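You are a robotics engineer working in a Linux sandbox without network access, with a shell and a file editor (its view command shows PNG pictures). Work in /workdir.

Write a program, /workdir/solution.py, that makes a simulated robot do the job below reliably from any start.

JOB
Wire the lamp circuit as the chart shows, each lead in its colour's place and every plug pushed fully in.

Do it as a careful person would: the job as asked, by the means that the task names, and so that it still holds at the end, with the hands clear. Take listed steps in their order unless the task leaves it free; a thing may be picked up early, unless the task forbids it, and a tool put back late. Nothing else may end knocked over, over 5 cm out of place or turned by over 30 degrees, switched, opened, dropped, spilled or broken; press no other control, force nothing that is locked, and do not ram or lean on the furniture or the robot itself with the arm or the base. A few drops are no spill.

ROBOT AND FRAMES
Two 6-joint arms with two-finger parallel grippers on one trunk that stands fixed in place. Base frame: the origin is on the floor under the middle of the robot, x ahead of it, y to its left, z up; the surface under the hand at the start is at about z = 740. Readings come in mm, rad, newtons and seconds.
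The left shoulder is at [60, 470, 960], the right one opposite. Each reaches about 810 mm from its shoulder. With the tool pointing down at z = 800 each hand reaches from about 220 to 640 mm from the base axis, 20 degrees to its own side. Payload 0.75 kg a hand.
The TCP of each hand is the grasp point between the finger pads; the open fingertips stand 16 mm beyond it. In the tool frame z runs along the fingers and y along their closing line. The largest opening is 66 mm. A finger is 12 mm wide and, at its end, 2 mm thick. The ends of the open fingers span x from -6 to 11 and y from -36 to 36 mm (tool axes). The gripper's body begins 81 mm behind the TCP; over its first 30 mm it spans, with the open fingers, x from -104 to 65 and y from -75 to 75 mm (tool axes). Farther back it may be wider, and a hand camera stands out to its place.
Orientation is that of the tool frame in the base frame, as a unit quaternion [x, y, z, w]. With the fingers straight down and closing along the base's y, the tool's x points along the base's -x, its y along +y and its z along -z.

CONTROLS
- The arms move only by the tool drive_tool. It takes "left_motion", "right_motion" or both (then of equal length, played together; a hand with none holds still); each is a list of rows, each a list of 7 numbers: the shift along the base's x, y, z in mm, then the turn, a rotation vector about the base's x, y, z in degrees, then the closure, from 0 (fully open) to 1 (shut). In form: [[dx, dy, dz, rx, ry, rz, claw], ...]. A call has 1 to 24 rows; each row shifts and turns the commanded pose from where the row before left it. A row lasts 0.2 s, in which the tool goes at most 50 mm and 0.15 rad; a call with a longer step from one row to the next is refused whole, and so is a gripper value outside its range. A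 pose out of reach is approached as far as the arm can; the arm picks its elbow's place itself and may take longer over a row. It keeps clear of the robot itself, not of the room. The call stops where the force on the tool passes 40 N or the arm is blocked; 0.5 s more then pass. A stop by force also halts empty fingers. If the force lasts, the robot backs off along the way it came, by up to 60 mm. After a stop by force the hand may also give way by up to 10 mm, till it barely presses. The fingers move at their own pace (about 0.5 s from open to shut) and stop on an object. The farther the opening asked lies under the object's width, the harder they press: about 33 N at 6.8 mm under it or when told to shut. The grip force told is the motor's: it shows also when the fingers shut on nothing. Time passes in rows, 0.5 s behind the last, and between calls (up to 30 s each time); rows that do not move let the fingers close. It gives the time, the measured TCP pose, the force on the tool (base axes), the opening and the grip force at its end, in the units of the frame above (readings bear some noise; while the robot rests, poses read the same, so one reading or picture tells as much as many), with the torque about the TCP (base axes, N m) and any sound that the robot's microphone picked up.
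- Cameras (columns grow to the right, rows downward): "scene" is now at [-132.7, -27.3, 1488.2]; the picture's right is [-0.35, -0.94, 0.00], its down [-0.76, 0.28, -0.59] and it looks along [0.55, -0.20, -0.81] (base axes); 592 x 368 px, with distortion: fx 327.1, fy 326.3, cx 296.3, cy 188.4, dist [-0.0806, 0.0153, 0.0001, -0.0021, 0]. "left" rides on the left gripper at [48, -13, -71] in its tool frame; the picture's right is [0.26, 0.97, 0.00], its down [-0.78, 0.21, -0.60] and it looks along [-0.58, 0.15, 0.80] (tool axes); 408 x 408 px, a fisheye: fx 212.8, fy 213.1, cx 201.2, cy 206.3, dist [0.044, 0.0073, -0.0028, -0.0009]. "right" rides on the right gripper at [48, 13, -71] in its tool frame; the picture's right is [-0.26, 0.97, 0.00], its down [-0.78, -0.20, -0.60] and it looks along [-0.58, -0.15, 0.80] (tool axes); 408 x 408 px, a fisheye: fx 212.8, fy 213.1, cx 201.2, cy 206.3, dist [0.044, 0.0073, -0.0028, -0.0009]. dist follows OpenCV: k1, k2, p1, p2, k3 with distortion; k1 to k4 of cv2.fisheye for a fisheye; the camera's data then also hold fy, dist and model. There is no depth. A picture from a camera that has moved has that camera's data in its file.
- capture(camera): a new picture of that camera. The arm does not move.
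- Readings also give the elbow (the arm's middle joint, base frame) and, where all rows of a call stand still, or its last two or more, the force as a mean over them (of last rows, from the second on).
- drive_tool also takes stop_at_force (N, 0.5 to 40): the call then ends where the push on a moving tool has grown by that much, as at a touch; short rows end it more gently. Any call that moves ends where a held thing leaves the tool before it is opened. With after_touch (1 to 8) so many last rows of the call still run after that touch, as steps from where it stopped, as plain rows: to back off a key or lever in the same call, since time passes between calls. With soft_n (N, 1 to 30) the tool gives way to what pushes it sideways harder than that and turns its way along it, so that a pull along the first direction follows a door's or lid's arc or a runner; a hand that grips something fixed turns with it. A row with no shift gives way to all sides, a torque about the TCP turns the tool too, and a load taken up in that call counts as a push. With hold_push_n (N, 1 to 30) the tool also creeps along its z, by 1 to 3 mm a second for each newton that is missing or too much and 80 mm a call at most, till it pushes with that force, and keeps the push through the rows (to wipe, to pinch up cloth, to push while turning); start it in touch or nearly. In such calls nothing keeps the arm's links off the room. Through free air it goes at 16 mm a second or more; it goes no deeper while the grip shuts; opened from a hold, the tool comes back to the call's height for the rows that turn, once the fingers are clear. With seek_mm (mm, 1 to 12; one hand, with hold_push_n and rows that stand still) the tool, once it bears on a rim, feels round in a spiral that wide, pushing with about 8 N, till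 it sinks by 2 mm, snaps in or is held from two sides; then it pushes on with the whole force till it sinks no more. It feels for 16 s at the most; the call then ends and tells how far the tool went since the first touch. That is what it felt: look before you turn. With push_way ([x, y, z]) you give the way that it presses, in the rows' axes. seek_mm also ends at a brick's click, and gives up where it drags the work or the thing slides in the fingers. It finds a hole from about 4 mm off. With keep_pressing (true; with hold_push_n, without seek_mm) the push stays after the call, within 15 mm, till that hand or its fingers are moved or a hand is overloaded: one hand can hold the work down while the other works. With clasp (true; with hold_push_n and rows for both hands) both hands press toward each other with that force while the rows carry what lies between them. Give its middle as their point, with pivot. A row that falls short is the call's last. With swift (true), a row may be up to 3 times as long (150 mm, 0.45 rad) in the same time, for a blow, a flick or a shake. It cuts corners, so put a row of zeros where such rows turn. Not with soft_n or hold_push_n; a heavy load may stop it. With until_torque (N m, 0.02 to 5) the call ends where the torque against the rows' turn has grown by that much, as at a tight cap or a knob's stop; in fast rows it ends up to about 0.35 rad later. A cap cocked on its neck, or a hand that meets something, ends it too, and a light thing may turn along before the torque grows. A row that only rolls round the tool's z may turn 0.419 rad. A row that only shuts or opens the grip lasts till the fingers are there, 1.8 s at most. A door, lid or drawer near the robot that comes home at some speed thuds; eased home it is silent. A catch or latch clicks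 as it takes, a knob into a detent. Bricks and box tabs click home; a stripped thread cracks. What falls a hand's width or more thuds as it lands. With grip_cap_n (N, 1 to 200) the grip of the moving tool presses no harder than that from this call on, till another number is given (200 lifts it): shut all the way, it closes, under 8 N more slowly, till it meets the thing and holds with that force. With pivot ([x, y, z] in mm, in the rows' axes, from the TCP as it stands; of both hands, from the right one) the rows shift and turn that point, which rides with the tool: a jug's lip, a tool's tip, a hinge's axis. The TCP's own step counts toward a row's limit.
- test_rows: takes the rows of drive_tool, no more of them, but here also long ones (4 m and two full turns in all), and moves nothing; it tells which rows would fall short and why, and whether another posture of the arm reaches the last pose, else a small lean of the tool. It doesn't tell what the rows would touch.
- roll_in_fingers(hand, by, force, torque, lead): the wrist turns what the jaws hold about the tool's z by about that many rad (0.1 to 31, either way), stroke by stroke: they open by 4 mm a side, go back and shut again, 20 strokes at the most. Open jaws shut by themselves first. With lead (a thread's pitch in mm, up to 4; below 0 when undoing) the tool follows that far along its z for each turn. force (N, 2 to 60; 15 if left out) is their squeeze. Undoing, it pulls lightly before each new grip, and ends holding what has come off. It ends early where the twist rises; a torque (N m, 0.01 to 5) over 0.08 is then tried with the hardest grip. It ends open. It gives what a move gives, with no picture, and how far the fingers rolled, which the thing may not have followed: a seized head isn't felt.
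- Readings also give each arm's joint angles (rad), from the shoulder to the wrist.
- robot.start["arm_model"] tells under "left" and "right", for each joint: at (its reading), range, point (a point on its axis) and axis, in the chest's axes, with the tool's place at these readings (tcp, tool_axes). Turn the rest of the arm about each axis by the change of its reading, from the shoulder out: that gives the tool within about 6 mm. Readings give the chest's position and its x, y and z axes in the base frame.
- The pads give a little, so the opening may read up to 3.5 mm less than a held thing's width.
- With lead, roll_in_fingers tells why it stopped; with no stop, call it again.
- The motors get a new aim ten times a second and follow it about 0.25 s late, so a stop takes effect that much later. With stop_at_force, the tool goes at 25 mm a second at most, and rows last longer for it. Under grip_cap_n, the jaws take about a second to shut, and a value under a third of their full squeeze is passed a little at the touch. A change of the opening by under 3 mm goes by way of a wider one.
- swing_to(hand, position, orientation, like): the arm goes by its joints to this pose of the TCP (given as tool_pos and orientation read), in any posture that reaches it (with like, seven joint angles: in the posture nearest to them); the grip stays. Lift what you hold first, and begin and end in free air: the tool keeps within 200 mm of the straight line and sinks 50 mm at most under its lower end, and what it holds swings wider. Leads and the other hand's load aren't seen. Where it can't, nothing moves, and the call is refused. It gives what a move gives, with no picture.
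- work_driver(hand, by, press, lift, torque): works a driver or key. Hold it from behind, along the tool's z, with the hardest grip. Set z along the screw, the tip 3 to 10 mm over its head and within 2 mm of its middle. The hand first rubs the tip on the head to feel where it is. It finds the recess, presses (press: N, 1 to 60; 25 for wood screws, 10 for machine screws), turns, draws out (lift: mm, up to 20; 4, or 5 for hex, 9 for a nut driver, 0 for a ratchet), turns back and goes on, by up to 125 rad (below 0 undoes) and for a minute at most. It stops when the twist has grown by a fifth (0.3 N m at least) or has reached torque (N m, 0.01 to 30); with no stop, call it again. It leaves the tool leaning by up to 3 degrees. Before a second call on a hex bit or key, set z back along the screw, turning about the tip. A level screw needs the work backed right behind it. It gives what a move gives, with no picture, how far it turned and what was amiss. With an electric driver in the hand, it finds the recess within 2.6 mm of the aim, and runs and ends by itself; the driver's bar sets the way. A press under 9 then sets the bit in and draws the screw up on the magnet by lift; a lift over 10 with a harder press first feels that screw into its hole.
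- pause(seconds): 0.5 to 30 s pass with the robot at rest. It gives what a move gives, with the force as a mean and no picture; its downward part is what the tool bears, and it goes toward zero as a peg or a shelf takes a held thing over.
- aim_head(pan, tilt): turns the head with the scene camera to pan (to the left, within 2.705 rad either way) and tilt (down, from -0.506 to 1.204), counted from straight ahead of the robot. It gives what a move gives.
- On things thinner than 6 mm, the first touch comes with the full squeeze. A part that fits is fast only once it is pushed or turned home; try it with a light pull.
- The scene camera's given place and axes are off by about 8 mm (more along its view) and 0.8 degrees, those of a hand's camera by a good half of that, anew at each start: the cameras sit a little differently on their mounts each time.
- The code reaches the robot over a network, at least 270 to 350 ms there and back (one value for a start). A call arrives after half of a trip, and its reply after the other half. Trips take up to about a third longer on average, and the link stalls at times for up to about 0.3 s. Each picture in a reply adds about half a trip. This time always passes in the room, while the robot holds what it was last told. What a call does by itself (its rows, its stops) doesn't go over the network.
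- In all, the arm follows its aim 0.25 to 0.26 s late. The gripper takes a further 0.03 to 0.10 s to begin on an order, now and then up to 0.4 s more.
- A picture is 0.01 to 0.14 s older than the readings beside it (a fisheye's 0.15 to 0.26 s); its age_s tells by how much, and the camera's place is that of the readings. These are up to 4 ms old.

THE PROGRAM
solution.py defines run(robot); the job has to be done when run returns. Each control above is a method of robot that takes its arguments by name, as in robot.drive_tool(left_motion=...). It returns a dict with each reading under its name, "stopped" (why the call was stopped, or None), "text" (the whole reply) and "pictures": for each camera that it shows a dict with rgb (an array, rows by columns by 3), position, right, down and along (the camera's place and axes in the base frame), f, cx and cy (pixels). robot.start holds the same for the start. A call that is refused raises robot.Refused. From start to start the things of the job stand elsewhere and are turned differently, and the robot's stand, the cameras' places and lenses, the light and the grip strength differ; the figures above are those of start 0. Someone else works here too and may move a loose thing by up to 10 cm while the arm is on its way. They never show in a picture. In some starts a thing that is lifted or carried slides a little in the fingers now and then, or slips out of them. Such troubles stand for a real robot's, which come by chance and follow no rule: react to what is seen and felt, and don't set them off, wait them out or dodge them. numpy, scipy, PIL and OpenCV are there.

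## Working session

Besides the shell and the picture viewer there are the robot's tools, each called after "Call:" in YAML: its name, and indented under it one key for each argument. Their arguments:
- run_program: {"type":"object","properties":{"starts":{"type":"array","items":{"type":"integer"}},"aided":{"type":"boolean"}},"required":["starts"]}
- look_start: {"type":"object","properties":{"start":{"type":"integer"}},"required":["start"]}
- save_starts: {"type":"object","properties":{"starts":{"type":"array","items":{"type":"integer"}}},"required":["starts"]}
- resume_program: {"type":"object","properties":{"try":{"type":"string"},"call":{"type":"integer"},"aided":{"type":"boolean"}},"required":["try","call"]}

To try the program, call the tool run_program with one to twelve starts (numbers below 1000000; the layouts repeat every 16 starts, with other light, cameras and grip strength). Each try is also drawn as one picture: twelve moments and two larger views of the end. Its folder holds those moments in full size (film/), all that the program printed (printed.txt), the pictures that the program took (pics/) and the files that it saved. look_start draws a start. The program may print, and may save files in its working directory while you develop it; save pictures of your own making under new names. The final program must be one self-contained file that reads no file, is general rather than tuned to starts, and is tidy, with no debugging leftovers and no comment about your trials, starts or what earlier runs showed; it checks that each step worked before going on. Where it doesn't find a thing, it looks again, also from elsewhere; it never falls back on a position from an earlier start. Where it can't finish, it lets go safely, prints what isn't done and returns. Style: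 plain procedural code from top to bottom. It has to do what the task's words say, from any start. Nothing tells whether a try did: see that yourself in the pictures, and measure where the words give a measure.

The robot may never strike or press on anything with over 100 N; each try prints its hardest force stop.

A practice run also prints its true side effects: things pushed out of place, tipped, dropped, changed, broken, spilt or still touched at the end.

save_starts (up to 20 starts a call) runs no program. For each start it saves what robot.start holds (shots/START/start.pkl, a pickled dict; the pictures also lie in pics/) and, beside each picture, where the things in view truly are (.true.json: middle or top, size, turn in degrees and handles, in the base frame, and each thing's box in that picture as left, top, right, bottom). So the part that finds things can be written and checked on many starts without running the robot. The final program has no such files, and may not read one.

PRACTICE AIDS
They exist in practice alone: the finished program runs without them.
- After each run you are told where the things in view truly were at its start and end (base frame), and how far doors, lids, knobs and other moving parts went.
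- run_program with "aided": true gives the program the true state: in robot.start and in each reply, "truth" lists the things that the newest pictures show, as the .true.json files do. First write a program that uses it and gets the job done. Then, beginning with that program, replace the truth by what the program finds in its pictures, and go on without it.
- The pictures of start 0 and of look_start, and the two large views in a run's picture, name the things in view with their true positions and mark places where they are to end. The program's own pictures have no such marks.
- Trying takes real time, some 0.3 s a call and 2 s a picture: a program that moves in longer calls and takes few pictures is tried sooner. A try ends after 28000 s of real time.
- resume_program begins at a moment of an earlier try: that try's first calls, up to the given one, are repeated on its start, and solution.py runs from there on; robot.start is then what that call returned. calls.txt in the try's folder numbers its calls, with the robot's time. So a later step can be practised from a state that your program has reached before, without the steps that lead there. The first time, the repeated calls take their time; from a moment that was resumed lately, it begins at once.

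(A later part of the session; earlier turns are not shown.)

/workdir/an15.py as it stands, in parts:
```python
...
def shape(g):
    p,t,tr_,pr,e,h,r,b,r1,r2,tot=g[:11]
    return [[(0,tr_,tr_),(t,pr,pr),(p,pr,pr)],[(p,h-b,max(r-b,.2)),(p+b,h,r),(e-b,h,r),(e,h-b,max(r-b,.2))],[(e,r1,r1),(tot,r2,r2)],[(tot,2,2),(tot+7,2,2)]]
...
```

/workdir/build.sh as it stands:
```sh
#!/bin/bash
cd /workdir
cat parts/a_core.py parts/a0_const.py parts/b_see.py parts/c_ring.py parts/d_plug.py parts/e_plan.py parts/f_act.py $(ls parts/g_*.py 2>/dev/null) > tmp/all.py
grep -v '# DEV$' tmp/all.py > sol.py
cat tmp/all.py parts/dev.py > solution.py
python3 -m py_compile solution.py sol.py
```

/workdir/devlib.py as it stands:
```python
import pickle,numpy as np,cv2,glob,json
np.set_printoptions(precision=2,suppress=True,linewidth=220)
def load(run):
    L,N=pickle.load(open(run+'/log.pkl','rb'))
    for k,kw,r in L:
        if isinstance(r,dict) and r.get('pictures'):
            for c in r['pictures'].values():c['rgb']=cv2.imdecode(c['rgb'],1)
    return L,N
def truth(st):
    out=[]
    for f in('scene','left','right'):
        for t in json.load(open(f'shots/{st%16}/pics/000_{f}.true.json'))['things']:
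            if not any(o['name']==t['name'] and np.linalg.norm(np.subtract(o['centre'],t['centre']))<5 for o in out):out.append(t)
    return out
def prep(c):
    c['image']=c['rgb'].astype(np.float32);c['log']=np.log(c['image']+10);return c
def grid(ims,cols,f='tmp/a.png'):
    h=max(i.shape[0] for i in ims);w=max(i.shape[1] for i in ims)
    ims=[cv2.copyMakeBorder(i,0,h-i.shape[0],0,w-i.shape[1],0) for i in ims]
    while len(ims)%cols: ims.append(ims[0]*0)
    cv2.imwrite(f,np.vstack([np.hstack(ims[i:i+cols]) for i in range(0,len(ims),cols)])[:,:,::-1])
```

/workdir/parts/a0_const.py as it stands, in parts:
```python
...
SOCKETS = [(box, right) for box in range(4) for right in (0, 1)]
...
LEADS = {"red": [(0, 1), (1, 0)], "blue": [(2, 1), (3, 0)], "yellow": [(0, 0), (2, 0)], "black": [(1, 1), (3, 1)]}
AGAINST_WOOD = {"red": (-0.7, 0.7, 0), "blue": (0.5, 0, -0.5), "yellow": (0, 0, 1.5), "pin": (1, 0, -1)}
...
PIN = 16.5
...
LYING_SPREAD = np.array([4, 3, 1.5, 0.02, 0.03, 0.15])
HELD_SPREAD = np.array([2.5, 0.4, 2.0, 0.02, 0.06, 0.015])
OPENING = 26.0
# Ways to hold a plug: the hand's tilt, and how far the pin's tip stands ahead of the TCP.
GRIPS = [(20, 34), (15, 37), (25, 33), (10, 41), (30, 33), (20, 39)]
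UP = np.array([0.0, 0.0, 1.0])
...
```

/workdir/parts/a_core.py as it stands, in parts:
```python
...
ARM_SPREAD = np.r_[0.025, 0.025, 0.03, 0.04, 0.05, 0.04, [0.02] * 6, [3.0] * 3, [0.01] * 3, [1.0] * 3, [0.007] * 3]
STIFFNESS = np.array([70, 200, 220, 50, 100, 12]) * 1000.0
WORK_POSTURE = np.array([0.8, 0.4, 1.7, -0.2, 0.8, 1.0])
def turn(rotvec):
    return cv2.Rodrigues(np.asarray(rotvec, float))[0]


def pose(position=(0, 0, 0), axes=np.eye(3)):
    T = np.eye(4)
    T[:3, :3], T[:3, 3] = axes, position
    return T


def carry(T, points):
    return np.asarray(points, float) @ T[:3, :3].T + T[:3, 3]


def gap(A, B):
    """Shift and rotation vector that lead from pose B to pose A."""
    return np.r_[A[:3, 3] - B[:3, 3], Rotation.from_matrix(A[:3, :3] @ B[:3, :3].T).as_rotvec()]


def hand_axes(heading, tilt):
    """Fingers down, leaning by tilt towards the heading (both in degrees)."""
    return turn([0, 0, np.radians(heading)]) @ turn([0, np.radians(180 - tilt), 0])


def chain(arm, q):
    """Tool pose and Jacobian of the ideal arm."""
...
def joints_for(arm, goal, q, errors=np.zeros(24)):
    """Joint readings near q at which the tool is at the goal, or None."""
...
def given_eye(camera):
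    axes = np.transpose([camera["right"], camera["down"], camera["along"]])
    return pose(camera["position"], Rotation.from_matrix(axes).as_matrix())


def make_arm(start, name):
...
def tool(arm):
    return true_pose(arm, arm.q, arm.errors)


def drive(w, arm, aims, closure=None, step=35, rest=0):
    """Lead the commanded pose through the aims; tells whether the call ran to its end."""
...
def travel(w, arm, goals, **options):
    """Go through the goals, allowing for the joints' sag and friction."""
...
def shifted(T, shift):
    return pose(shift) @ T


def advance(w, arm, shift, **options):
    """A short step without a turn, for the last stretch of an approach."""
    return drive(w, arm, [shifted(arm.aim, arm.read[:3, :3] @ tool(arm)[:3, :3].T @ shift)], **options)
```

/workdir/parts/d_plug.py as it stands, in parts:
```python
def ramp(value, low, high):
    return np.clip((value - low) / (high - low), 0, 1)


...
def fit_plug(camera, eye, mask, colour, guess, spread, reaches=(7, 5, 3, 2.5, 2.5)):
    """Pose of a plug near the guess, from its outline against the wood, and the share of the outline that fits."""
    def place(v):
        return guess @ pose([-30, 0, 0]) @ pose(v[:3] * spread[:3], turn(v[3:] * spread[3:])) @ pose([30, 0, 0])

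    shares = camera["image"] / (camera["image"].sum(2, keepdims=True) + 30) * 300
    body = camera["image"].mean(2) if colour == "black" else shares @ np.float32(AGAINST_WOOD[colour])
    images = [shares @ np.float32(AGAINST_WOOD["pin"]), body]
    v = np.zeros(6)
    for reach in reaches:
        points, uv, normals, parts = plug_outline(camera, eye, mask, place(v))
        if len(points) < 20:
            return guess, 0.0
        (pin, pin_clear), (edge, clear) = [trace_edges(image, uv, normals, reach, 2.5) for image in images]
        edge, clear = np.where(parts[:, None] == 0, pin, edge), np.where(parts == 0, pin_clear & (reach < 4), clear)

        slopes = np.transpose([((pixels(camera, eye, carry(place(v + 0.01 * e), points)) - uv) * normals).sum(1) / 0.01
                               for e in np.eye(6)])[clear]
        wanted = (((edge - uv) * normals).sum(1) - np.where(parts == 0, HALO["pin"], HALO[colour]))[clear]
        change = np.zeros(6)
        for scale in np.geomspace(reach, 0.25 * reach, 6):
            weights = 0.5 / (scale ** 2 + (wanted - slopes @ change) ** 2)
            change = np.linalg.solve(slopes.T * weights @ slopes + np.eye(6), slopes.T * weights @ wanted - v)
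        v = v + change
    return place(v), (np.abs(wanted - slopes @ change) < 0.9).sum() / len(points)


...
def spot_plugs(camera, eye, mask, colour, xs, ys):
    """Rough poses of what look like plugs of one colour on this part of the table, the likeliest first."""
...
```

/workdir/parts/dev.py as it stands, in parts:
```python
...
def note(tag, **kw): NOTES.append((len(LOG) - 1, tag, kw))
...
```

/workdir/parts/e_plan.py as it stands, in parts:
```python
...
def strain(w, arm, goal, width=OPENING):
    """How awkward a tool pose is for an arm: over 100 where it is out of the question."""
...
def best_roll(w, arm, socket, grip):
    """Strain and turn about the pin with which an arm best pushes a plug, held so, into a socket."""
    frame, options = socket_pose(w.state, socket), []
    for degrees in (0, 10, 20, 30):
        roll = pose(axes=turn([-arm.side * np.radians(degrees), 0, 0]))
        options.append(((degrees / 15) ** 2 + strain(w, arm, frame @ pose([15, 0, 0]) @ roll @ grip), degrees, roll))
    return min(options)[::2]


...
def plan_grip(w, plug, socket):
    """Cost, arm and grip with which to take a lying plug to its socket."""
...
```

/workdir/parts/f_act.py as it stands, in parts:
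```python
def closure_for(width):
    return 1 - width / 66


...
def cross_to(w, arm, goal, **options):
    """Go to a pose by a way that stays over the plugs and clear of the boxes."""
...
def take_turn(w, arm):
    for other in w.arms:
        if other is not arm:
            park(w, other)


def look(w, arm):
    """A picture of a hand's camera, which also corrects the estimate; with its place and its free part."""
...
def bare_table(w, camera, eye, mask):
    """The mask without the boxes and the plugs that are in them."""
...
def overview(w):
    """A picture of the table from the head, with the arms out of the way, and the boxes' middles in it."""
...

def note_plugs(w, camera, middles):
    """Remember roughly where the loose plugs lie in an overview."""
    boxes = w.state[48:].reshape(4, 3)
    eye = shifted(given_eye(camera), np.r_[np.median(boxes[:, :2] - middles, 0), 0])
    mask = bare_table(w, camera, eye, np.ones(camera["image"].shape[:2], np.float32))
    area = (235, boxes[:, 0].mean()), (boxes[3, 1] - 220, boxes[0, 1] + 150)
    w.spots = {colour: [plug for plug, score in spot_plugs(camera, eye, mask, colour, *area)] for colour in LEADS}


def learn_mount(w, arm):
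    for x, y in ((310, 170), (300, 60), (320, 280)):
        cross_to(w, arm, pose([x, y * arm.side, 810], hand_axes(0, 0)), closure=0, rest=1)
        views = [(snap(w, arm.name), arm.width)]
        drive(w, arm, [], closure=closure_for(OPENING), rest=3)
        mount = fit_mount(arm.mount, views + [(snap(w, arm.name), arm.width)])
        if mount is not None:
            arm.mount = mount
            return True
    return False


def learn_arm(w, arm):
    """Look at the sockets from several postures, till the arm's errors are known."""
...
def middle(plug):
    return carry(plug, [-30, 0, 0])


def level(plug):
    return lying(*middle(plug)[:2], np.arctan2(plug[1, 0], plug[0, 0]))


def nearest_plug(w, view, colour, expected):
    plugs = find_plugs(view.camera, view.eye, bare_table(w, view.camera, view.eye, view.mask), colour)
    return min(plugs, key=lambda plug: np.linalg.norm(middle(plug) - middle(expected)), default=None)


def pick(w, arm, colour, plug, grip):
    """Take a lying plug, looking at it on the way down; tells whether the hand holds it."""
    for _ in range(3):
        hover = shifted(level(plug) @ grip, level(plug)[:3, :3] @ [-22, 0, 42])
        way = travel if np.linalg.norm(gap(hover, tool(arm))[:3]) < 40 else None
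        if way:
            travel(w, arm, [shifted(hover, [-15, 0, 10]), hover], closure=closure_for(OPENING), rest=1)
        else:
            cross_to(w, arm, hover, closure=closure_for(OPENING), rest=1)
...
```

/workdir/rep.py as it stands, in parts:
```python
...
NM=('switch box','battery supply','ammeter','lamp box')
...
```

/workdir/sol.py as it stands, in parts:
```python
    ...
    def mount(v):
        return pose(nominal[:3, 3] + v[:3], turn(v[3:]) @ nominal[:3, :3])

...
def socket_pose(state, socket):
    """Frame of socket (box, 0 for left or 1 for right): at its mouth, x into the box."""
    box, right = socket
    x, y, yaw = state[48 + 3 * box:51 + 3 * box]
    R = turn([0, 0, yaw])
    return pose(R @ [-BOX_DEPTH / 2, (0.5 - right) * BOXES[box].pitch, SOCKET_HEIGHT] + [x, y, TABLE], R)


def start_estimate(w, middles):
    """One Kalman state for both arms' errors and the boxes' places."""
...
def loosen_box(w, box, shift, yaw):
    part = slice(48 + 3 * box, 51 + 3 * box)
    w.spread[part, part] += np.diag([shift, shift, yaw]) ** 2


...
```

View /workdir/tmp/a.png

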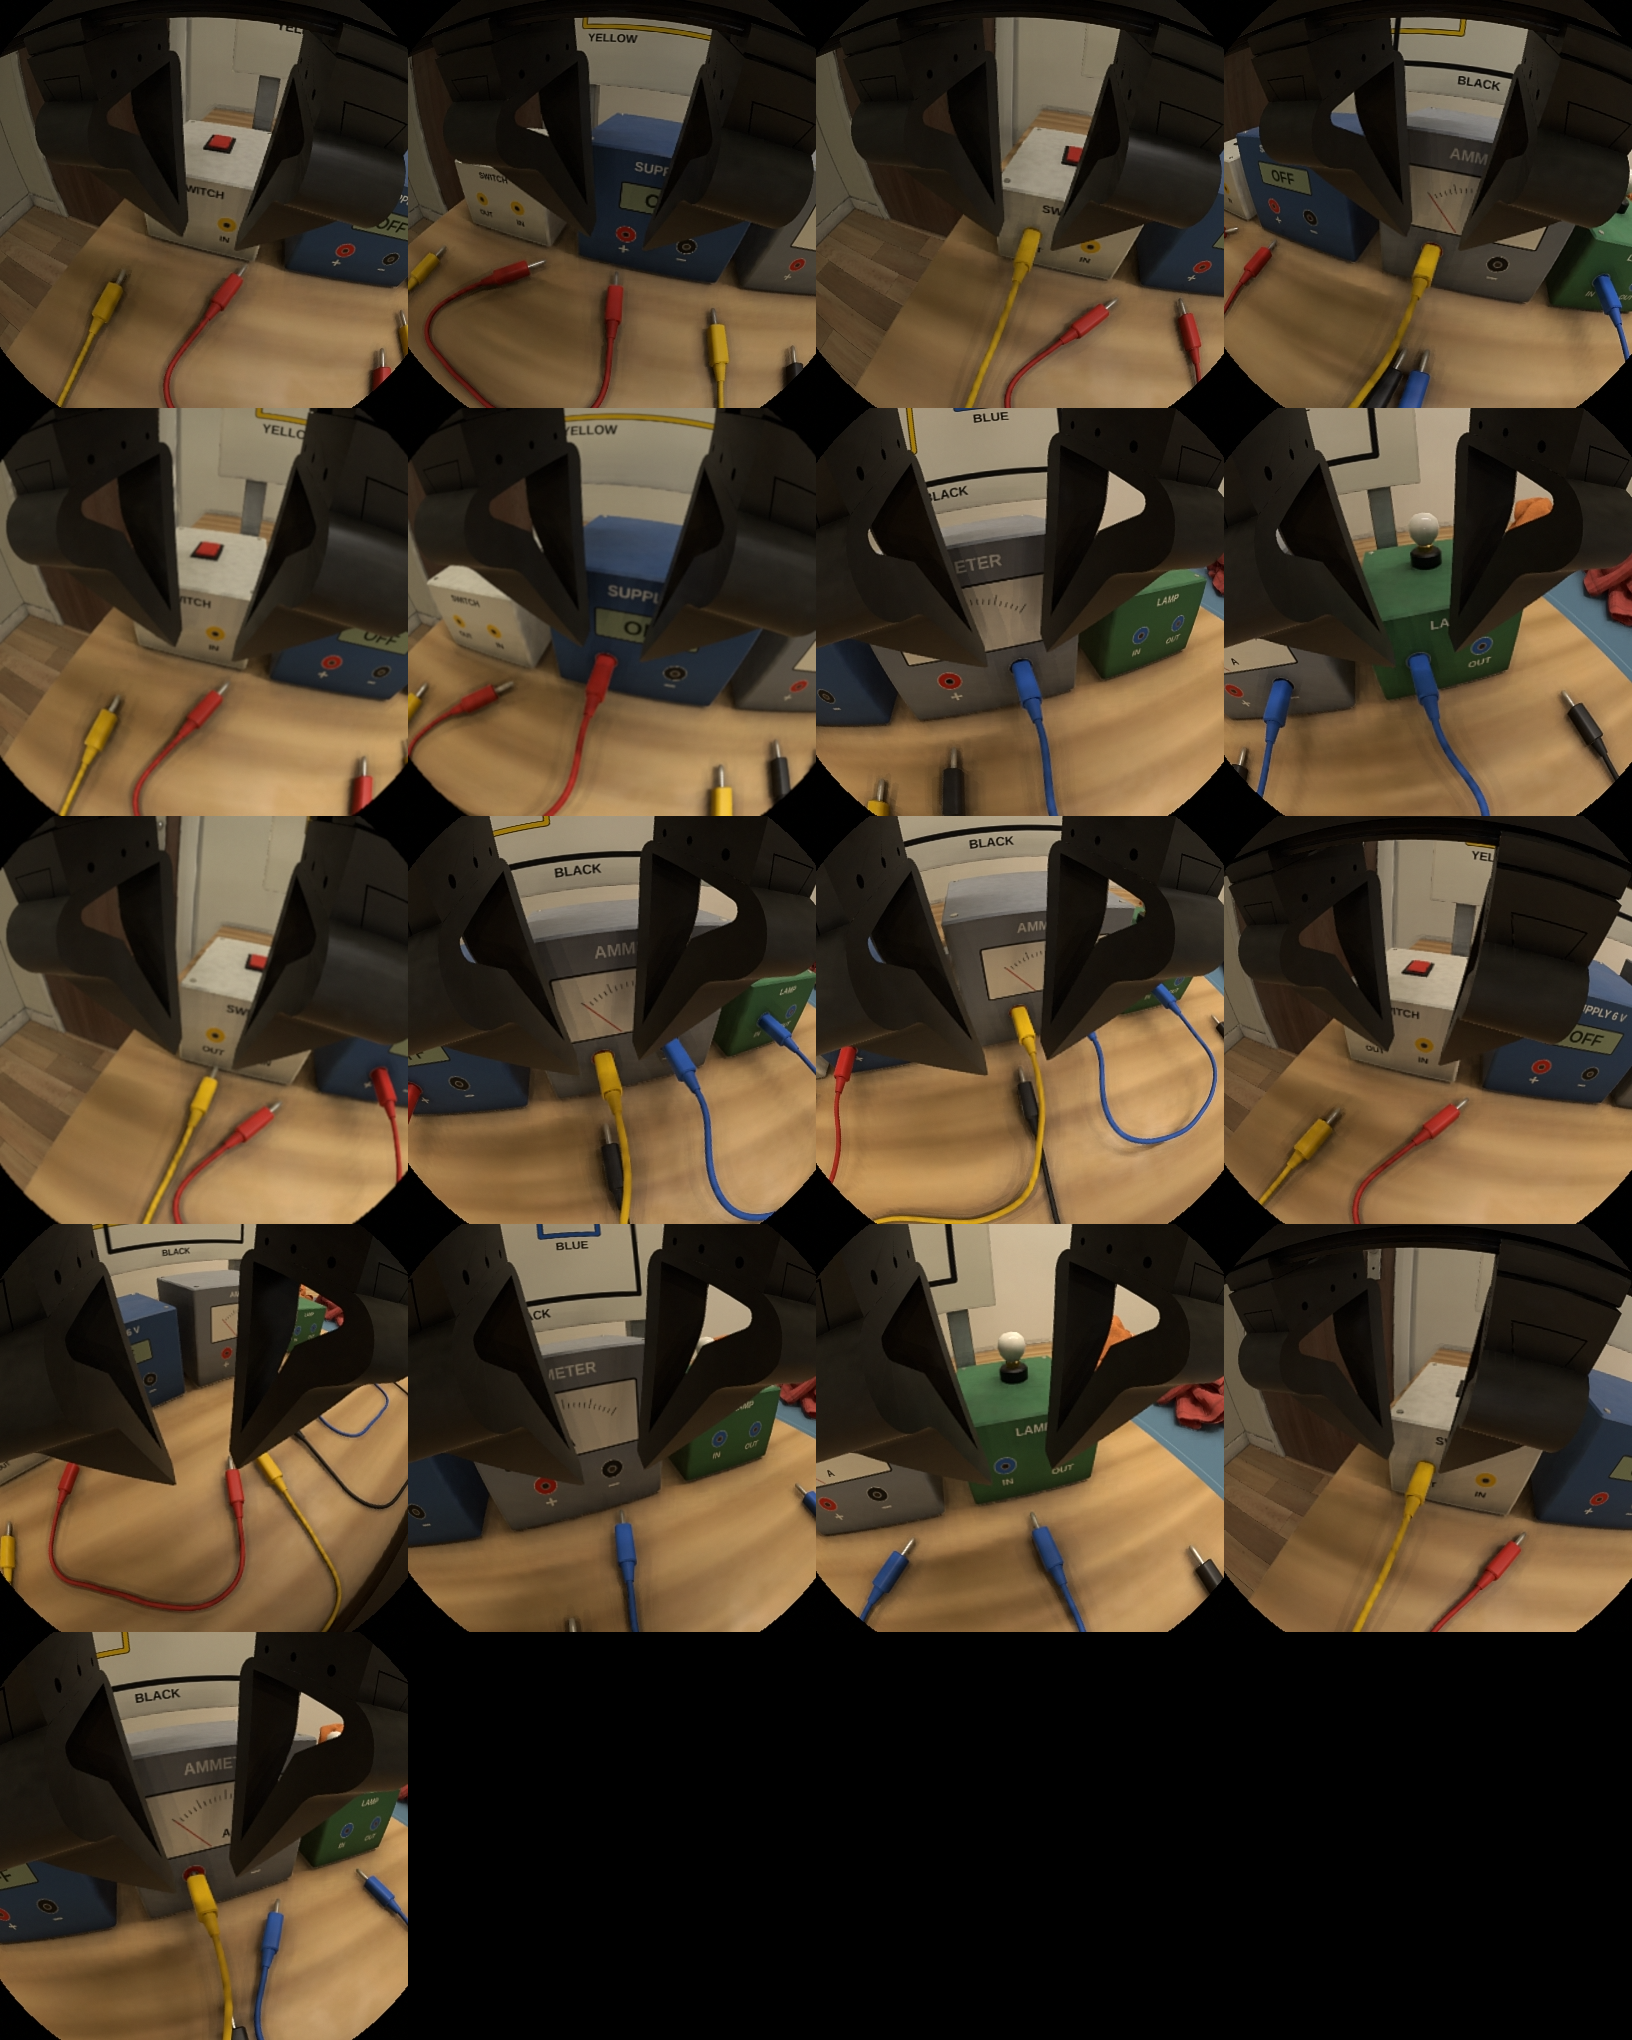

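```bash
cd /workdir; python3 - <<'E'
s=open('parts/a_core.py').read()
s=s.replace("[70, 200, 220, 50, 100, 12]","[80, 250, 250, 60, 175, 22]")
open('parts/a_core.py','w').write(s)
s=open('parts/d_plug.py').read()
s=s.replace('''    body = camera["image"].mean(2) if colour == "black" else shares @ np.float32(AGAINST_WOOD[colour])
''','''    if colour == "black":
        body = 0.8 * np.ptp(camera["image"], axis=2) + 0.3 * camera["image"].mean(2)
    else:
        body = shares @ np.float32(AGAINST_WOOD[colour])
''')
open('parts/d_plug.py','w').write(s)
s=open('parts/e_plan.py').read()
s=s.replace("pose([15, 0, 0])","pose([PIN, 0, 0])").replace("(20, 34), (15, 37)","(20, 34), (15, 37)")
open('parts/e_plan.py','w').write(s)
s=open('parts/a0_const.py').read()
s=s.replace("GRIPS = [(20, 34), (15, 37), (25, 33), (10, 41), (30, 33), (20, 39)]","GRIPS = [(20, 36), (15, 38), (25, 35), (10, 42), (30, 35), (20, 40)]")
open('parts/a0_const.py','w').write(s)
s=open('parts/f_act.py').read()
s=s[:s.index('def pick(')]
a=s.index('def note_plugs');b=s.index('def learn_mount')
s=s[:a]+s[b:]
s+='''def hover_over(w, arm, plug, grip):
    goal = shifted(level(plug) @ grip, level(plug)[:3, :3] @ [-22, 0, 45])
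    if np.linalg.norm(gap(goal, tool(arm))[:3]) < 50:
        travel(w, arm, [shifted(goal, [-15, 0, 10]), goal], closure=closure_for(OPENING), rest=1)
    else:
        cross_to(w, arm, goal, closure=closure_for(OPENING), rest=1)


def pick(w, arm, colour, plug, grip):
    """From over a plug, go down looking at it and shut the fingers; tells whether the hand holds it."""
    for back, up in ((14, 28), (7, 15), (0, 0)):
        goal = shifted(level(plug) @ grip, level(plug)[:3, :3] @ [-back, 0, up])
        advance(w, arm, goal[:3, 3] - tool(arm)[:3, 3] - UP * 2 * (up == 0), step=12)
        note('down', e=np.linalg.inv(level(plug))[:3, :3] @ gap(tool(arm), goal)[:3], rot=gap(tool(arm), goal)[3:], f=arm.force)  # DEV
        if up < 20:
            view = look(w, arm)
            plug, share = fit_plug(view.camera, view.eye, view.mask, colour, level(plug), LYING_SPREAD)
            note('fit', plug=plug, share=share, colour=colour)  # DEV
            if share < 0.35:
                return False
    arm.held = centred(np.linalg.inv(tool(arm)) @ plug)
    drive(w, arm, [], closure=1, rest=4)
    note('shut', width=arm.width, held=arm.held)  # DEV
    return holds(arm)


def holds(arm):
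    return 9 < arm.width < 13


def centred(held):
    """A plug's pose in the tool frame once the fingers have shut on it."""
    pitch = np.arctan2(held[2, 0], -held[0, 0])
    return pose(middle(held) * [1, 0, 1], turn([0, np.pi + pitch, 0])) @ pose([30, 0, 0])


def tip(arm):
    return (tool(arm) @ arm.held)[:3, 3]


def mouth_pose(w, arm, socket, roll):
    """Tool pose with the pin at the socket's mouth, and the line of sight to it then."""
    frame = socket_pose(w.state, socket)
    goal = frame @ roll @ np.linalg.inv(arm.held)
    sight = goal[:3, :3] @ (arm.held[:3, 3] - arm.mount[:3, 3])
    return goal, sight / (sight @ frame[:3, 0])


def on_approach(sight, before):
    """Shift from the mouth to the way in, so far before it: in line of sight at last, and lower before that."""
    shift = -sight * before
    shift[2] = min(shift[2], 2 + 0.15 * before, 9) if before > 0 else shift[2]
    return shift


def stage(w, arm, colour, socket, roll):
    """Bring the plug before its socket and see how it sits in the fingers; tells whether that is known."""
    goal, sight = mouth_pose(w, arm, socket, roll)
    goal = shifted(goal, on_approach(sight, 70) + UP * 8)
    if np.linalg.norm(gap(goal, tool(arm))[:3]) < 90 and tool(arm)[2, 3] > 780:
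        travel(w, arm, [goal], rest=1)
    else:
        cross_to(w, arm, goal, rest=1)
    if not holds(arm):
        return False
    view = look(w, arm)
    held, share = fit_plug(view.camera, arm.mount, view.mask, colour, centred(arm.held), HELD_SPREAD)
    note('held', held=held, before=arm.held, share=share, colour=colour)  # DEV
    arm.held = held
    return share > 0.35


def run_up(w, arm, socket, roll, aside):
    """Lead the pin to the mouth in ever shorter steps; gives how far left and up of the estimate it arrived."""
    target = tip(arm)
    for before, gain in ((50, 1), (34, 1), (22, 1), (13, 0.8), (7, 0.5), (3, 0.5), (-2, 0.4)):
        frame, sight = socket_pose(w.state, socket), mouth_pose(w, arm, socket, roll)[1]
        target, last = carry(frame, np.r_[0, aside]) + on_approach(sight, before), target
        advance(w, arm, target - last + gain * (last - tip(arm)), step=10)
        note('run', before=before, e=tip(arm) - target, f=arm.force, rot=gap(tool(arm), mouth_pose(w, arm, socket, roll)[0])[3:])  # DEV
        if not holds(arm):
            return None
        if before in (22, 13, 7):
            look(w, arm)
    look(w, arm)  # DEV
    off = tip(arm) - frame[:3, 3]
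    return ((off - sight * (off @ frame[:3, 0])) @ frame[:3, :3])[1:]


def push_home(w, arm, socket):
    """Push the lined-up plug along its axis, letting the socket guide it; tells whether the pin went in."""
    frame, free, rest = socket_pose(w.state, socket), arm.lag.copy(), arm.force
    start, axis, felt, went_in = tool(arm), frame[:3, 0], 0.0, False
    depth = (tip(arm) - frame[:3, 3]) @ axis
    for step in range(14):
        moved = tool(arm)[:3, 3] - start[:3, 3]
        q = joints_for(arm, shifted(start, 0.7 * moved + axis * (0.3 * moved @ axis + 4)), arm.q, arm.errors)
        if q is None:
            break
        force = axis * min(felt + (3 if went_in else 0.5), 21)
        wrench = np.r_[force, np.cross(start[:3, :3] @ arm.held[:3, 3], force)]
        done = drive(w, arm, [chain(arm, q + free + chain(arm, q)[1].T @ wrench / STIFFNESS)[0]], step=6)
        gained = (tip(arm) - frame[:3, 3]) @ axis - depth
        depth, felt = depth + gained, max(0, (rest - arm.force) @ axis)
        went_in = went_in or depth > 7
        note('push', depth=depth, felt=felt, side=tool(arm)[:3, 3] - start[:3, 3], f=arm.force - rest)  # DEV
        if not (done and holds(arm)) or (felt > 21 and gained < 1.5 if went_in else felt > 7.5):
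            break
    if went_in:
        look(w, arm)  # DEV
    drive(w, arm, [chain(arm, arm.q + free)[0]], step=12)
    return went_in


def likeliest_aside(misses):
    """Where beside the estimate the hole most likely is, after misses at these places."""
    span = np.arange(-40, 41) / 10
    places = np.stack(np.meshgrid(span, span), -1)
    belief = (1 + (places ** 2).sum(2) / 2) ** -2.5
    for miss in misses:
        belief *= 1 - 0.9 * np.exp(-((places - miss) ** 2).sum(2) ** 2)
    return places.reshape(-1, 2)[cv2.GaussianBlur(belief, (0, 0), 7).argmax()]


def insert(w, arm, colour, socket):
    """Put the held plug into a socket; tells whether it went in."""
    misses = []
    for _ in range(8):
        cost, roll = best_roll(w, arm, socket, np.linalg.inv(arm.held))
        if cost > 100 or not stage(w, arm, colour, socket, roll):
            return False
        arrived = run_up(w, arm, socket, roll, likeliest_aside(misses))
        if arrived is None:
            return False
        went_in = push_home(w, arm, socket)
        note('poke', at=arrived, went_in=went_in)  # DEV
        for box in range(4):
            loosen_box(w, box, *((6, 0.05) if box == socket[0] and went_in else (0.5, 0.004)))
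        if went_in:
            return True
        misses.append(arrived)
        drive(w, arm, [shifted(arm.aim, -socket_pose(w.state, socket)[:3, 0] * 30)])
    return False


def let_go(w, arm):
    drive(w, arm, [], closure=closure_for(OPENING), rest=3)
    arm.held = None
    travel(w, arm, [shifted(tool(arm), [-15, 0, 45])], rest=1)


def put_down(w, arm, place):
    if holds(arm):
        goal = place @ np.linalg.inv(arm.held)
        cross_to(w, arm, shifted(goal, [-10, 0, 30]))
        for up in (12, -2):
            advance(w, arm, goal[:3, 3] + UP * up - tool(arm)[:3, 3], step=10)
    let_go(w, arm)


def loose_plugs(w, camera, middles):
    """Roughly where the plugs that are still loose lie in an overview, as (colour, pose, socket)."""
    boxes = w.state[48:].reshape(4, 3)
    eye = shifted(given_eye(camera), np.r_[np.median(boxes[:, :2] - middles, 0), 0])
    mask = bare_table(w, camera, eye, np.ones(camera["image"].shape[:2], np.float32))
    area = (235, boxes[:, 0].mean()), (boxes[3, 1] - 220, boxes[0, 1] + 150)
    jobs = []
    for colour, sockets in LEADS.items():
        sockets = [socket for socket in sockets if socket not in w.seated]
        spots = spot_plugs(camera, eye, mask, colour, *area) if sockets else []
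        spots.sort(key=lambda spot: 0.4 * count_near(w.refuted, spot[0]) - spot[1] - 0.3 * (spot[0][0, 0] > 0.5))
        plugs = sorted([plug for plug, score in spots[:len(sockets)]], key=lambda plug: -plug[1, 3])
        if len(plugs) < len(sockets):
            sockets.sort(key=lambda socket: sum(abs(socket_pose(w.state, socket)[1, 3] - plug[1, 3]) for plug in plugs))
        jobs += [(colour, plug, socket) for plug, socket in zip(plugs, sockets)]
    return jobs


def count_near(plugs, plug):
    return sum(np.linalg.norm(middle(other) - middle(plug)) < 25 for other in plugs)


def hindrance(w, job, jobs):
    """How much this plug's cable, once it hangs from its socket, would be in the way of the other loose plugs."""
    colour, plug, socket = job
    mouth = socket_pose(w.state, socket)[:3, 3]
    bend = np.sign(sum(socket_pose(w.state, other)[1, 3] - mouth[1] for other in LEADS[colour]))
    cable = mouth + np.array([[-back, bend * (back / 150) ** 3 * 25, 0] for back in range(40, 200, 10)])
    distances = [np.linalg.norm((cable - middle(other[1]))[:, :2], axis=1).min() for other in jobs if other[0] != colour]
    return sum(ramp(distance, 50, 15) for distance in distances)


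def wire_end(w, colour, plug, socket):
    cost, arm, grip = plan_grip(w, plug, socket)
    note('plan', colour=colour, socket=socket, arm=arm.name, grip=grip, cost=cost, plug=plug)  # DEV
    if cost > 100:
        return "no plan"
    for _ in range(4):
        take_turn(w, arm)
        hover_over(w, arm, plug, grip)
        plug, expected = nearest_plug(w, look(w, arm), colour, plug), plug
        note('hover', plug=plug)  # DEV
        if plug is None:
            w.refuted.append(expected)
            return "not found"
        off = gap(level(plug) @ pose([-30, 0, 0]), level(expected) @ pose([-30, 0, 0]))
        if np.linalg.norm(off[:2]) < 14 and abs(off[5]) < 0.1 and strain(w, arm, level(plug) @ grip) < 100:
            break
        cost, arm, grip = plan_grip(w, level(plug), socket)
        if cost > 100:
            return "no plan"
    else:
        return "restless"
    if not pick(w, arm, colour, plug, grip):
        let_go(w, arm)
        return "no grip"
    if not insert(w, arm, colour, socket):
        put_down(w, arm, level(plug))
        return "missed"
    w.seated[socket] = colour
    let_go(w, arm)
    look(w, arm)
    return "in"


def run(robot):
    w = SimpleNamespace(robot=robot, arms=[make_arm(robot.start, name) for name in ("left", "right")], seated={}, refuted=[])
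    for arm in w.arms:
        arm.parked = travel(w, arm, [pose([300, 450 * arm.side, 1000], hand_axes(0, 0))])
    start_estimate(w, overview(w)[1])
    for arm in w.arms[::-1]:
        take_turn(w, arm)
        if not (learn_mount(w, arm) and learn_arm(w, arm)):
            print("Not done: the %s hand could not be calibrated." % arm.name)
            return
    tries = dict.fromkeys(SOCKETS, 0)
    for _ in range(13):
        jobs = loose_plugs(w, *overview(w))
        if not jobs:
            break
        job = min(jobs, key=lambda job: hindrance(w, job, jobs) + 0.4 * tries[job[2]])
        tries[job[2]] += 1
        result = wire_end(w, *job)
        note('result', result=result)  # DEV
        print(job[0][:3], result, end="; ")
'''
open('parts/f_act.py','w').write(s)
E
./build.sh
```

```text
Sorry: IndentationError: expected an indented block after 'if' statement on line 887 (sol.py, line 888)
```

Call:
run_program:
  starts: [5,0,15,1,6,14]
  aided: true

```text
start 5: the program ran to its end; ended at 481 s after 334 calls; force stops 0; side effects: none; picture: runs/014_start5/film.png
truly, at the start (base frame, mm): red test lead middle [318.0, 212.0, 743.0]; red banana plug middle [396.0, 291.0, 746.0], turned -90.0 degrees; red banana plug middle [395.0, 131.0, 746.0], turned -90.0 degrees; yellow test lead middle [314.0, 215.0, 742.0]; yellow banana plug middle [417.0, 349.0, 746.0], turned -86.0 degrees; yellow banana plug middle [433.0, 95.0, 746.0], turned -86.0 degrees; blue test lead middle [333.0, -104.0, 743.0]; blue banana plug middle [393.0, -11.0, 746.0], turned -79.0 degrees; blue banana plug middle [424.0, -168.0, 746.0], turned -79.0 degrees; black test lead middle [274.0, -81.0, 742.0]; black banana plug middle [402.0, 28.0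, 746.0], turned -98.0 degrees; black banana plug middle [365.0, -223.0, 746.0], turned -98.0 degrees; ammeter middle [550.0, 0.0, 802.0], turned -90.0 degrees; lamp box middle [537.0, -135.0, 800.0], turned -89.0 degrees; battery supply middle [550.0, 155.0, 795.0], turned -90.0 degrees; switch box middle [539.0, 297.0, 780.0], turned -89.0 degrees
truly, at the end (base frame, mm): red test lead middle [395.0, 228.0, 771.0]; red banana plug middle [478.0, 279.0, 782.0], turned -90.0 degrees; red banana plug middle [478.0, 179.0, 782.0], turned -90.0 degrees; yellow test lead middle [379.0, 177.0, 755.0]; yellow banana plug middle [478.0, 323.0, 782.0], turned -90.0 degrees; yellow banana plug middle [478.0, 24.0, 782.0], turned -90.0 degrees; blue test lead middle [394.0, -70.0, 771.0]; blue banana plug middle [478.0, -24.0, 782.0], turned -90.0 degrees; blue banana plug middle [478.0, -117.0, 782.0], turned -90.0 degrees; black test lead middle [378.0, -16.0, 757.0]; black banana plug middle [478.0, 131.0, 782.0], turned -90.0 degrees; black banana plug middle [478.0, -161.0, 782.0], turned -90.0 degrees; red t-shirt middle [556.0, -469.0, 774.0]; switch box middle [551.0, 301.0, 780.0], turned -90.0 degrees; battery supply middle [551.0, 155.0, 795.0], turned -90.0 degrees
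red in; red in; blu in; blu in; yel in; bla in; bla in; yel in; cpu 54

start 0: the program ran to its end; ended at 520 s after 387 calls; force stops 0; side effects: none; picture: runs/014_start0/film.png
truly, at the start (base frame, mm): red test lead middle [275.0, 137.0, 743.0]; red banana plug middle [364.0, 204.0, 746.0], turned -99.0 degrees; red banana plug middle [338.0, 46.0, 746.0], turned -99.0 degrees; yellow test lead middle [247.0, 108.0, 742.0]; yellow banana plug middle [356.0, 237.0, 746.0], turned -89.0 degrees; yellow banana plug middle [360.0, -17.0, 746.0], turned -89.0 degrees; blue test lead middle [277.0, -165.0, 743.0]; blue banana plug middle [374.0, -111.0, 746.0], turned -107.0 degrees; blue banana plug middle [326.0, -264.0, 746.0], turned -107.0 degrees; black test lead middle [266.0, -192.0, 742.0]; black banana plug middle [381.0, -68.0, 746.0], turned -92.0 degrees; black banana plug middle [373.0, -322.0, 746.0], turned -92.0 degrees; battery supply middle [493.0, 55.0, 795.0], turned -92.0 degrees; switch box middle [500.0, 197.0, 780.0], turned -90.0 degrees; ammeter middle [500.0, -100.0, 802.0], turned -90.0 degrees; lamp box middle [500.0, -242.0, 800.0], turned -90.0 degrees
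truly, at the end (base frame, mm): red test lead middle [342.0, 132.0, 772.0]; red banana plug middle [428.0, 175.0, 782.0], turned -90.0 degrees; red banana plug middle [425.0, 85.0, 782.0], turned -93.0 degrees; yellow test lead middle [326.0, 72.0, 755.0]; yellow banana plug middle [428.0, 219.0, 782.0], turned -90.0 degrees; yellow banana plug middle [422.0, -76.0, 781.0], turned -90.0 degrees; blue test lead middle [344.0, -171.0, 771.0]; blue banana plug middle [428.0, -124.0, 782.0], turned -90.0 degrees; blue banana plug middle [428.0, -220.0, 782.0], turned -90.0 degrees; black test lead middle [290.0, -159.0, 751.0]; black banana plug middle [380.0, -69.0, 746.0], turned -104.0 degrees; black banana plug middle [428.0, -264.0, 782.0], turned -90.0 degrees; red t-shirt middle [506.0, -569.0, 774.0]; lamp box middle [501.0, -242.0, 800.0], turned -90.0 degrees; switch box middle [501.0, 197.0, 780.0], turned -90.0 degrees; ammeter middle [501.0, -100.0, 802.0], turned -90.0 degrees
red in; red in; blu in; blu in; yel in; bla in; yel in; bla no plan; bla no plan; bla no plan; bla no plan; bla no plan; bla no plan; cpu 61

start 15: the program ran to its end; ended at 872 s after 694 calls; force stops 1, the hardest at 40 N; side effects: none; picture: runs/014_start15/film.png
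truly, at the start (base frame, mm): red test lead middle [257.0, 80.0, 743.0]; red banana plug middle [356.0, 129.0, 746.0], turned -110.0 degrees; red banana plug middle [302.0, -21.0, 746.0], turned -110.0 degrees; yellow test lead middle [222.0, 82.0, 742.0]; yellow banana plug middle [356.0, 185.0, 746.0], turned -101.0 degrees; yellow banana plug middle [306.0, -65.0, 746.0], turned -101.0 degrees; blue test lead middle [280.0, -242.0, 743.0]; blue banana plug middle [361.0, -167.0, 746.0], turned -94.0 degrees; blue banana plug middle [351.0, -326.0, 746.0], turned -94.0 degrees; black test lead middle [210.0, -236.0, 742.0]; black banana plug middle [334.0, -121.0, 746.0], turned -96.0 degrees; black banana plug middle [307.0, -374.0, 746.0], turned -96.0 degrees; battery supply middle [500.0, 5.0, 795.0], turned -90.0 degrees; ammeter middle [493.0, -148.0, 802.0], turned -95.0 degrees; switch box middle [500.0, 147.0, 780.0], turned -90.0 degrees; lamp box middle [494.0, -299.0, 800.0], turned -96.0 degrees
truly, at the end (base frame, mm): red test lead middle [344.0, 76.0, 772.0]; red banana plug middle [428.0, 125.0, 782.0], turned -90.0 degrees; red banana plug middle [428.0, 29.0, 782.0], turned -90.0 degrees; yellow test lead middle [376.0, 36.0, 785.0]; yellow banana plug middle [428.0, 169.0, 782.0], turned -90.0 degrees; yellow banana plug middle [428.0, -125.0, 782.0], turned -92.0 degrees; blue test lead middle [345.0, -226.0, 771.0]; blue banana plug middle [428.0, -173.0, 782.0], turned -90.0 degrees; blue banana plug middle [428.0, -281.0, 782.0], turned -90.0 degrees; black test lead middle [330.0, -172.0, 756.0]; black banana plug middle [425.0, -19.0, 782.0], turned -90.0 degrees; black banana plug middle [428.0, -324.0, 782.0], turned -90.0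 degrees; lamp box middle [501.0, -303.0, 800.0], turned -90.0 degrees; red t-shirt middle [506.0, -619.0, 774.0]; ammeter middle [501.0, -149.0, 802.0], turned -90.0 degrees; switch box middle [501.0, 147.0, 780.0], turned -90.0 degrees
red missed; red in; blu no grip; blu in; yel in; bla no plan; red in; yel in; blu in; bla missed; bla in; bla in; cpu 76

start 1: the program ran to its end; ended at 519 s after 353 calls; force stops 0; side effects: none; picture: runs/014_start1/film.png
truly, at the start (base frame, mm): red test lead middle [305.0, 253.0, 743.0]; red banana plug middle [402.0, 307.0, 746.0], turned -107.0 degrees; red banana plug middle [355.0, 154.0, 746.0], turned -107.0 degrees; yellow test lead middle [270.0, 241.0, 742.0]; yellow banana plug middle [392.0, 357.0, 746.0], turned -95.0 degrees; yellow banana plug middle [368.0, 104.0, 746.0], turned -95.0 degrees; blue test lead middle [305.0, -104.0, 743.0]; blue banana plug middle [368.0, -12.0, 746.0], turned -80.0 degrees; blue banana plug middle [394.0, -170.0, 746.0], turned -80.0 degrees; black test lead middle [277.0, -22.0, 742.0]; black banana plug middle [435.0, 36.0, 746.0], turned -119.0 degrees; black banana plug middle [313.0, -187.0, 746.0], turned -119.0 degrees; switch box middle [544.0, 303.0, 780.0], turned -85.0 degrees; ammeter middle [545.0, 4.0, 802.0], turned -91.0 degrees; lamp box middle [548.0, -141.0, 800.0], turned -93.0 degrees; battery supply middle [550.0, 155.0, 795.0], turned -90.0 degrees
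truly, at the end (base frame, mm): red test lead middle [395.0, 232.0, 771.0]; red banana plug middle [478.0, 286.0, 782.0], turned -90.0 degrees; red banana plug middle [478.0, 179.0, 782.0], turned -90.0 degrees; yellow test lead middle [377.0, 178.0, 756.0]; yellow banana plug middle [473.0, 329.0, 782.0], turned -90.0 degrees; yellow banana plug middle [478.0, 27.0, 782.0], turned -90.0 degrees; blue test lead middle [395.0, -69.0, 771.0]; blue banana plug middle [478.0, -21.0, 782.0], turned -90.0 degrees; blue banana plug middle [478.0, -120.0, 782.0], turned -90.0 degrees; black test lead middle [378.0, -21.0, 782.0]; black banana plug middle [478.0, 131.0, 782.0], turned -90.0 degrees; black banana plug middle [478.0, -164.0, 782.0], turned -90.0 degrees; red t-shirt middle [556.0, -469.0, 774.0]; switch box middle [551.0, 307.0, 780.0], turned -90.0 degrees; battery supply middle [551.0, 155.0, 795.0], turned -90.0 degrees
red in; red no grip; blu in; blu in; yel in; bla in; red in; bla in; yel no grip; yel in; cpu 59

start 6: the program ran to its end; ended at 559 s after 392 calls; force stops 0; side effects: wire supply was pushed out of place; picture: runs/014_start6/film.png
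truly, at the start (base frame, mm): red test lead middle [381.0, 89.0, 743.0]; red banana plug middle [410.0, 196.0, 746.0], turned -61.0 degrees; red banana plug middle [487.0, 56.0, 746.0], turned -61.0 degrees; yellow test lead middle [338.0, 141.0, 742.0]; yellow banana plug middle [472.0, 243.0, 746.0], turned -101.0 degrees; yellow banana plug middle [422.0, -6.0, 746.0], turned -101.0 degrees; blue test lead middle [360.0, -170.0, 743.0]; blue banana plug middle [465.0, -133.0, 746.0], turned -117.0 degrees; blue banana plug middle [392.0, -276.0, 746.0], turned -117.0 degrees; black test lead middle [337.0, -220.0, 742.0]; black banana plug middle [422.0, -74.0, 746.0], turned -79.0 degrees; black banana plug middle [470.0, -324.0, 746.0], turned -79.0 degrees; battery supply middle [600.0, 55.0, 795.0], turned -90.0 degrees; switch box middle [593.0, 194.0, 780.0], turned -84.0 degrees; ammeter middle [591.0, -94.0, 802.0], turned -90.0 degrees
truly, at the end (base frame, mm): red test lead middle [325.0, -111.0, 778.0]; red banana plug middle [433.0, 5.0, 782.0], turned -51.0 degrees; red banana plug middle [295.0, -195.0, 782.0], turned -61.0 degrees; yellow test lead middle [389.0, -113.0, 755.0]; yellow banana plug middle [406.0, 41.0, 782.0], turned -52.0 degrees; yellow banana plug middle [515.0, -105.0, 782.0], turned -79.0 degrees; blue test lead middle [459.0, -224.0, 766.0]; blue banana plug middle [523.0, -152.0, 782.0], turned -80.0 degrees; blue banana plug middle [528.0, -220.0, 782.0], turned -89.0 degrees; black test lead middle [357.0, -338.0, 762.0]; black banana plug middle [318.0, -238.0, 783.0], turned -59.0 degrees; black banana plug middle [528.0, -264.0, 782.0], turned -90.0 degrees; battery supply middle [370.0, -179.0, 796.0], turned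 -60.0 degrees; red t-shirt middle [606.0, -569.0, 774.0]; lamp box middle [600.0, -242.0, 800.0], turned -90.0 degrees
red in; red no plan; blu in; yel in; blu in; bla in; red in; bla in; yel not found; yel in; Traceback (most recent call last):
  File "solution.py", line 1056, in run
    try: _run(_Rec(robot))
         ~~~~^^^^^^^^^^^^^
  File "solution.py", line 1024, in run
    jobs = loose_plugs(w, *overview(w))
TypeError: Value after * must be an iterable, not NoneType

cpu 63

start 14: the program ran to its end; ended at 531 s after 379 calls; force stops 0; side effects: none; picture: runs/014_start14/film.png
truly, at the start (base frame, mm): red test lead middle [318.0, 22.0, 745.0]; red banana plug middle [325.0, 124.0, 746.0], turned -54.0 degrees; red banana plug middle [429.0, 22.0, 746.0], turned -45.0 degrees; yellow test lead middle [323.0, 97.0, 742.0]; yellow banana plug middle [436.0, 221.0, 746.0], turned -91.0 degrees; yellow banana plug middle [430.0, -33.0, 746.0], turned -91.0 degrees; blue test lead middle [312.0, -244.0, 743.0]; blue banana plug middle [382.0, -162.0, 746.0], turned -85.0 degrees; blue banana plug middle [396.0, -321.0, 746.0], turned -85.0 degrees; black test lead middle [250.0, -161.0, 742.0]; black banana plug middle [400.0, -84.0, 746.0], turned -112.0 degrees; black banana plug middle [306.0, -320.0, 746.0], turned -112.0 degrees; ammeter middle [546.0, -147.0, 802.0], turned -88.0 degrees; lamp box middle [550.0, -292.0, 800.0], turned -90.0 degrees; battery supply middle [550.0, 5.0, 795.0], turned -90.0 degrees; switch box middle [550.0, 147.0, 780.0], turned -90.0 degrees
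truly, at the end (base frame, mm): red test lead middle [394.0, 77.0, 771.0]; red banana plug middle [478.0, 125.0, 782.0], turned -90.0 degrees; red banana plug middle [478.0, 29.0, 782.0], turned -90.0 degrees; yellow test lead middle [377.0, 25.0, 757.0]; yellow banana plug middle [478.0, 169.0, 782.0], turned -90.0 degrees; yellow banana plug middle [478.0, -121.0, 782.0], turned -90.0 degrees; blue test lead middle [391.0, -212.0, 770.0]; blue banana plug middle [471.0, -168.0, 781.0], turned -92.0 degrees; blue banana plug middle [478.0, -270.0, 782.0], turned -90.0 degrees; black test lead middle [379.0, -170.0, 754.0]; black banana plug middle [478.0, -19.0, 782.0], turned -90.0 degrees; black banana plug middle [478.0, -314.0, 782.0], turned -90.0 degrees; lamp box middle [551.0, -292.0, 800.0], turned -90.0 degrees; red t-shirt middle [556.0, -619.0, 774.0]; ammeter middle [551.0, -145.0, 802.0], turned -90.0 degrees
red in; red in; blu in; blu in; yel in; bla in; yel in; bla in; cpu 54
```

```bash
cd /workdir; cat > box_moves.py <<'E'
from rep import *
L,N=load('runs/'+sys.argv[1]);last={}
tags={}
for i,t,k in N:tags.setdefault(i,[]).append(t+(' '+k['result'] if t=='result' else ''))
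for i,(m,kw,r) in enumerate(L):
    if isinstance(r,dict) and r.get('truth'):
        T=r['truth'];T=T['things'] if isinstance(T,dict) else T
        for t in T:
            if t['name'] in NM:
                if t['name'] in last and np.linalg.norm(np.subtract(t['centre'],last[t['name']][1]))>float(sys.argv[2]):print(t['name'],last[t['name']],i,t['centre'],t['yaw'],tags.get(i))
                last[t['name']]=(i,t['centre'])
print([(i,k['result']) for i,t,k in N if t=='result'])
E
python3 box_moves.py 014_start6 4
```

```text
Traceback (most recent call last):
  File "/workdir/box_moves.py", line 1, in <module>
    from rep import *
  File "/workdir/rep.py", line 2, in <module>
    from sol import *
  File "/workdir/sol.py", line 888
    drive(w, arm, [chain(arm, arm.q + free)[0]], step=12)
    ^^^^^
IndentationError: expected an indented block after 'if' statement on line 887
```

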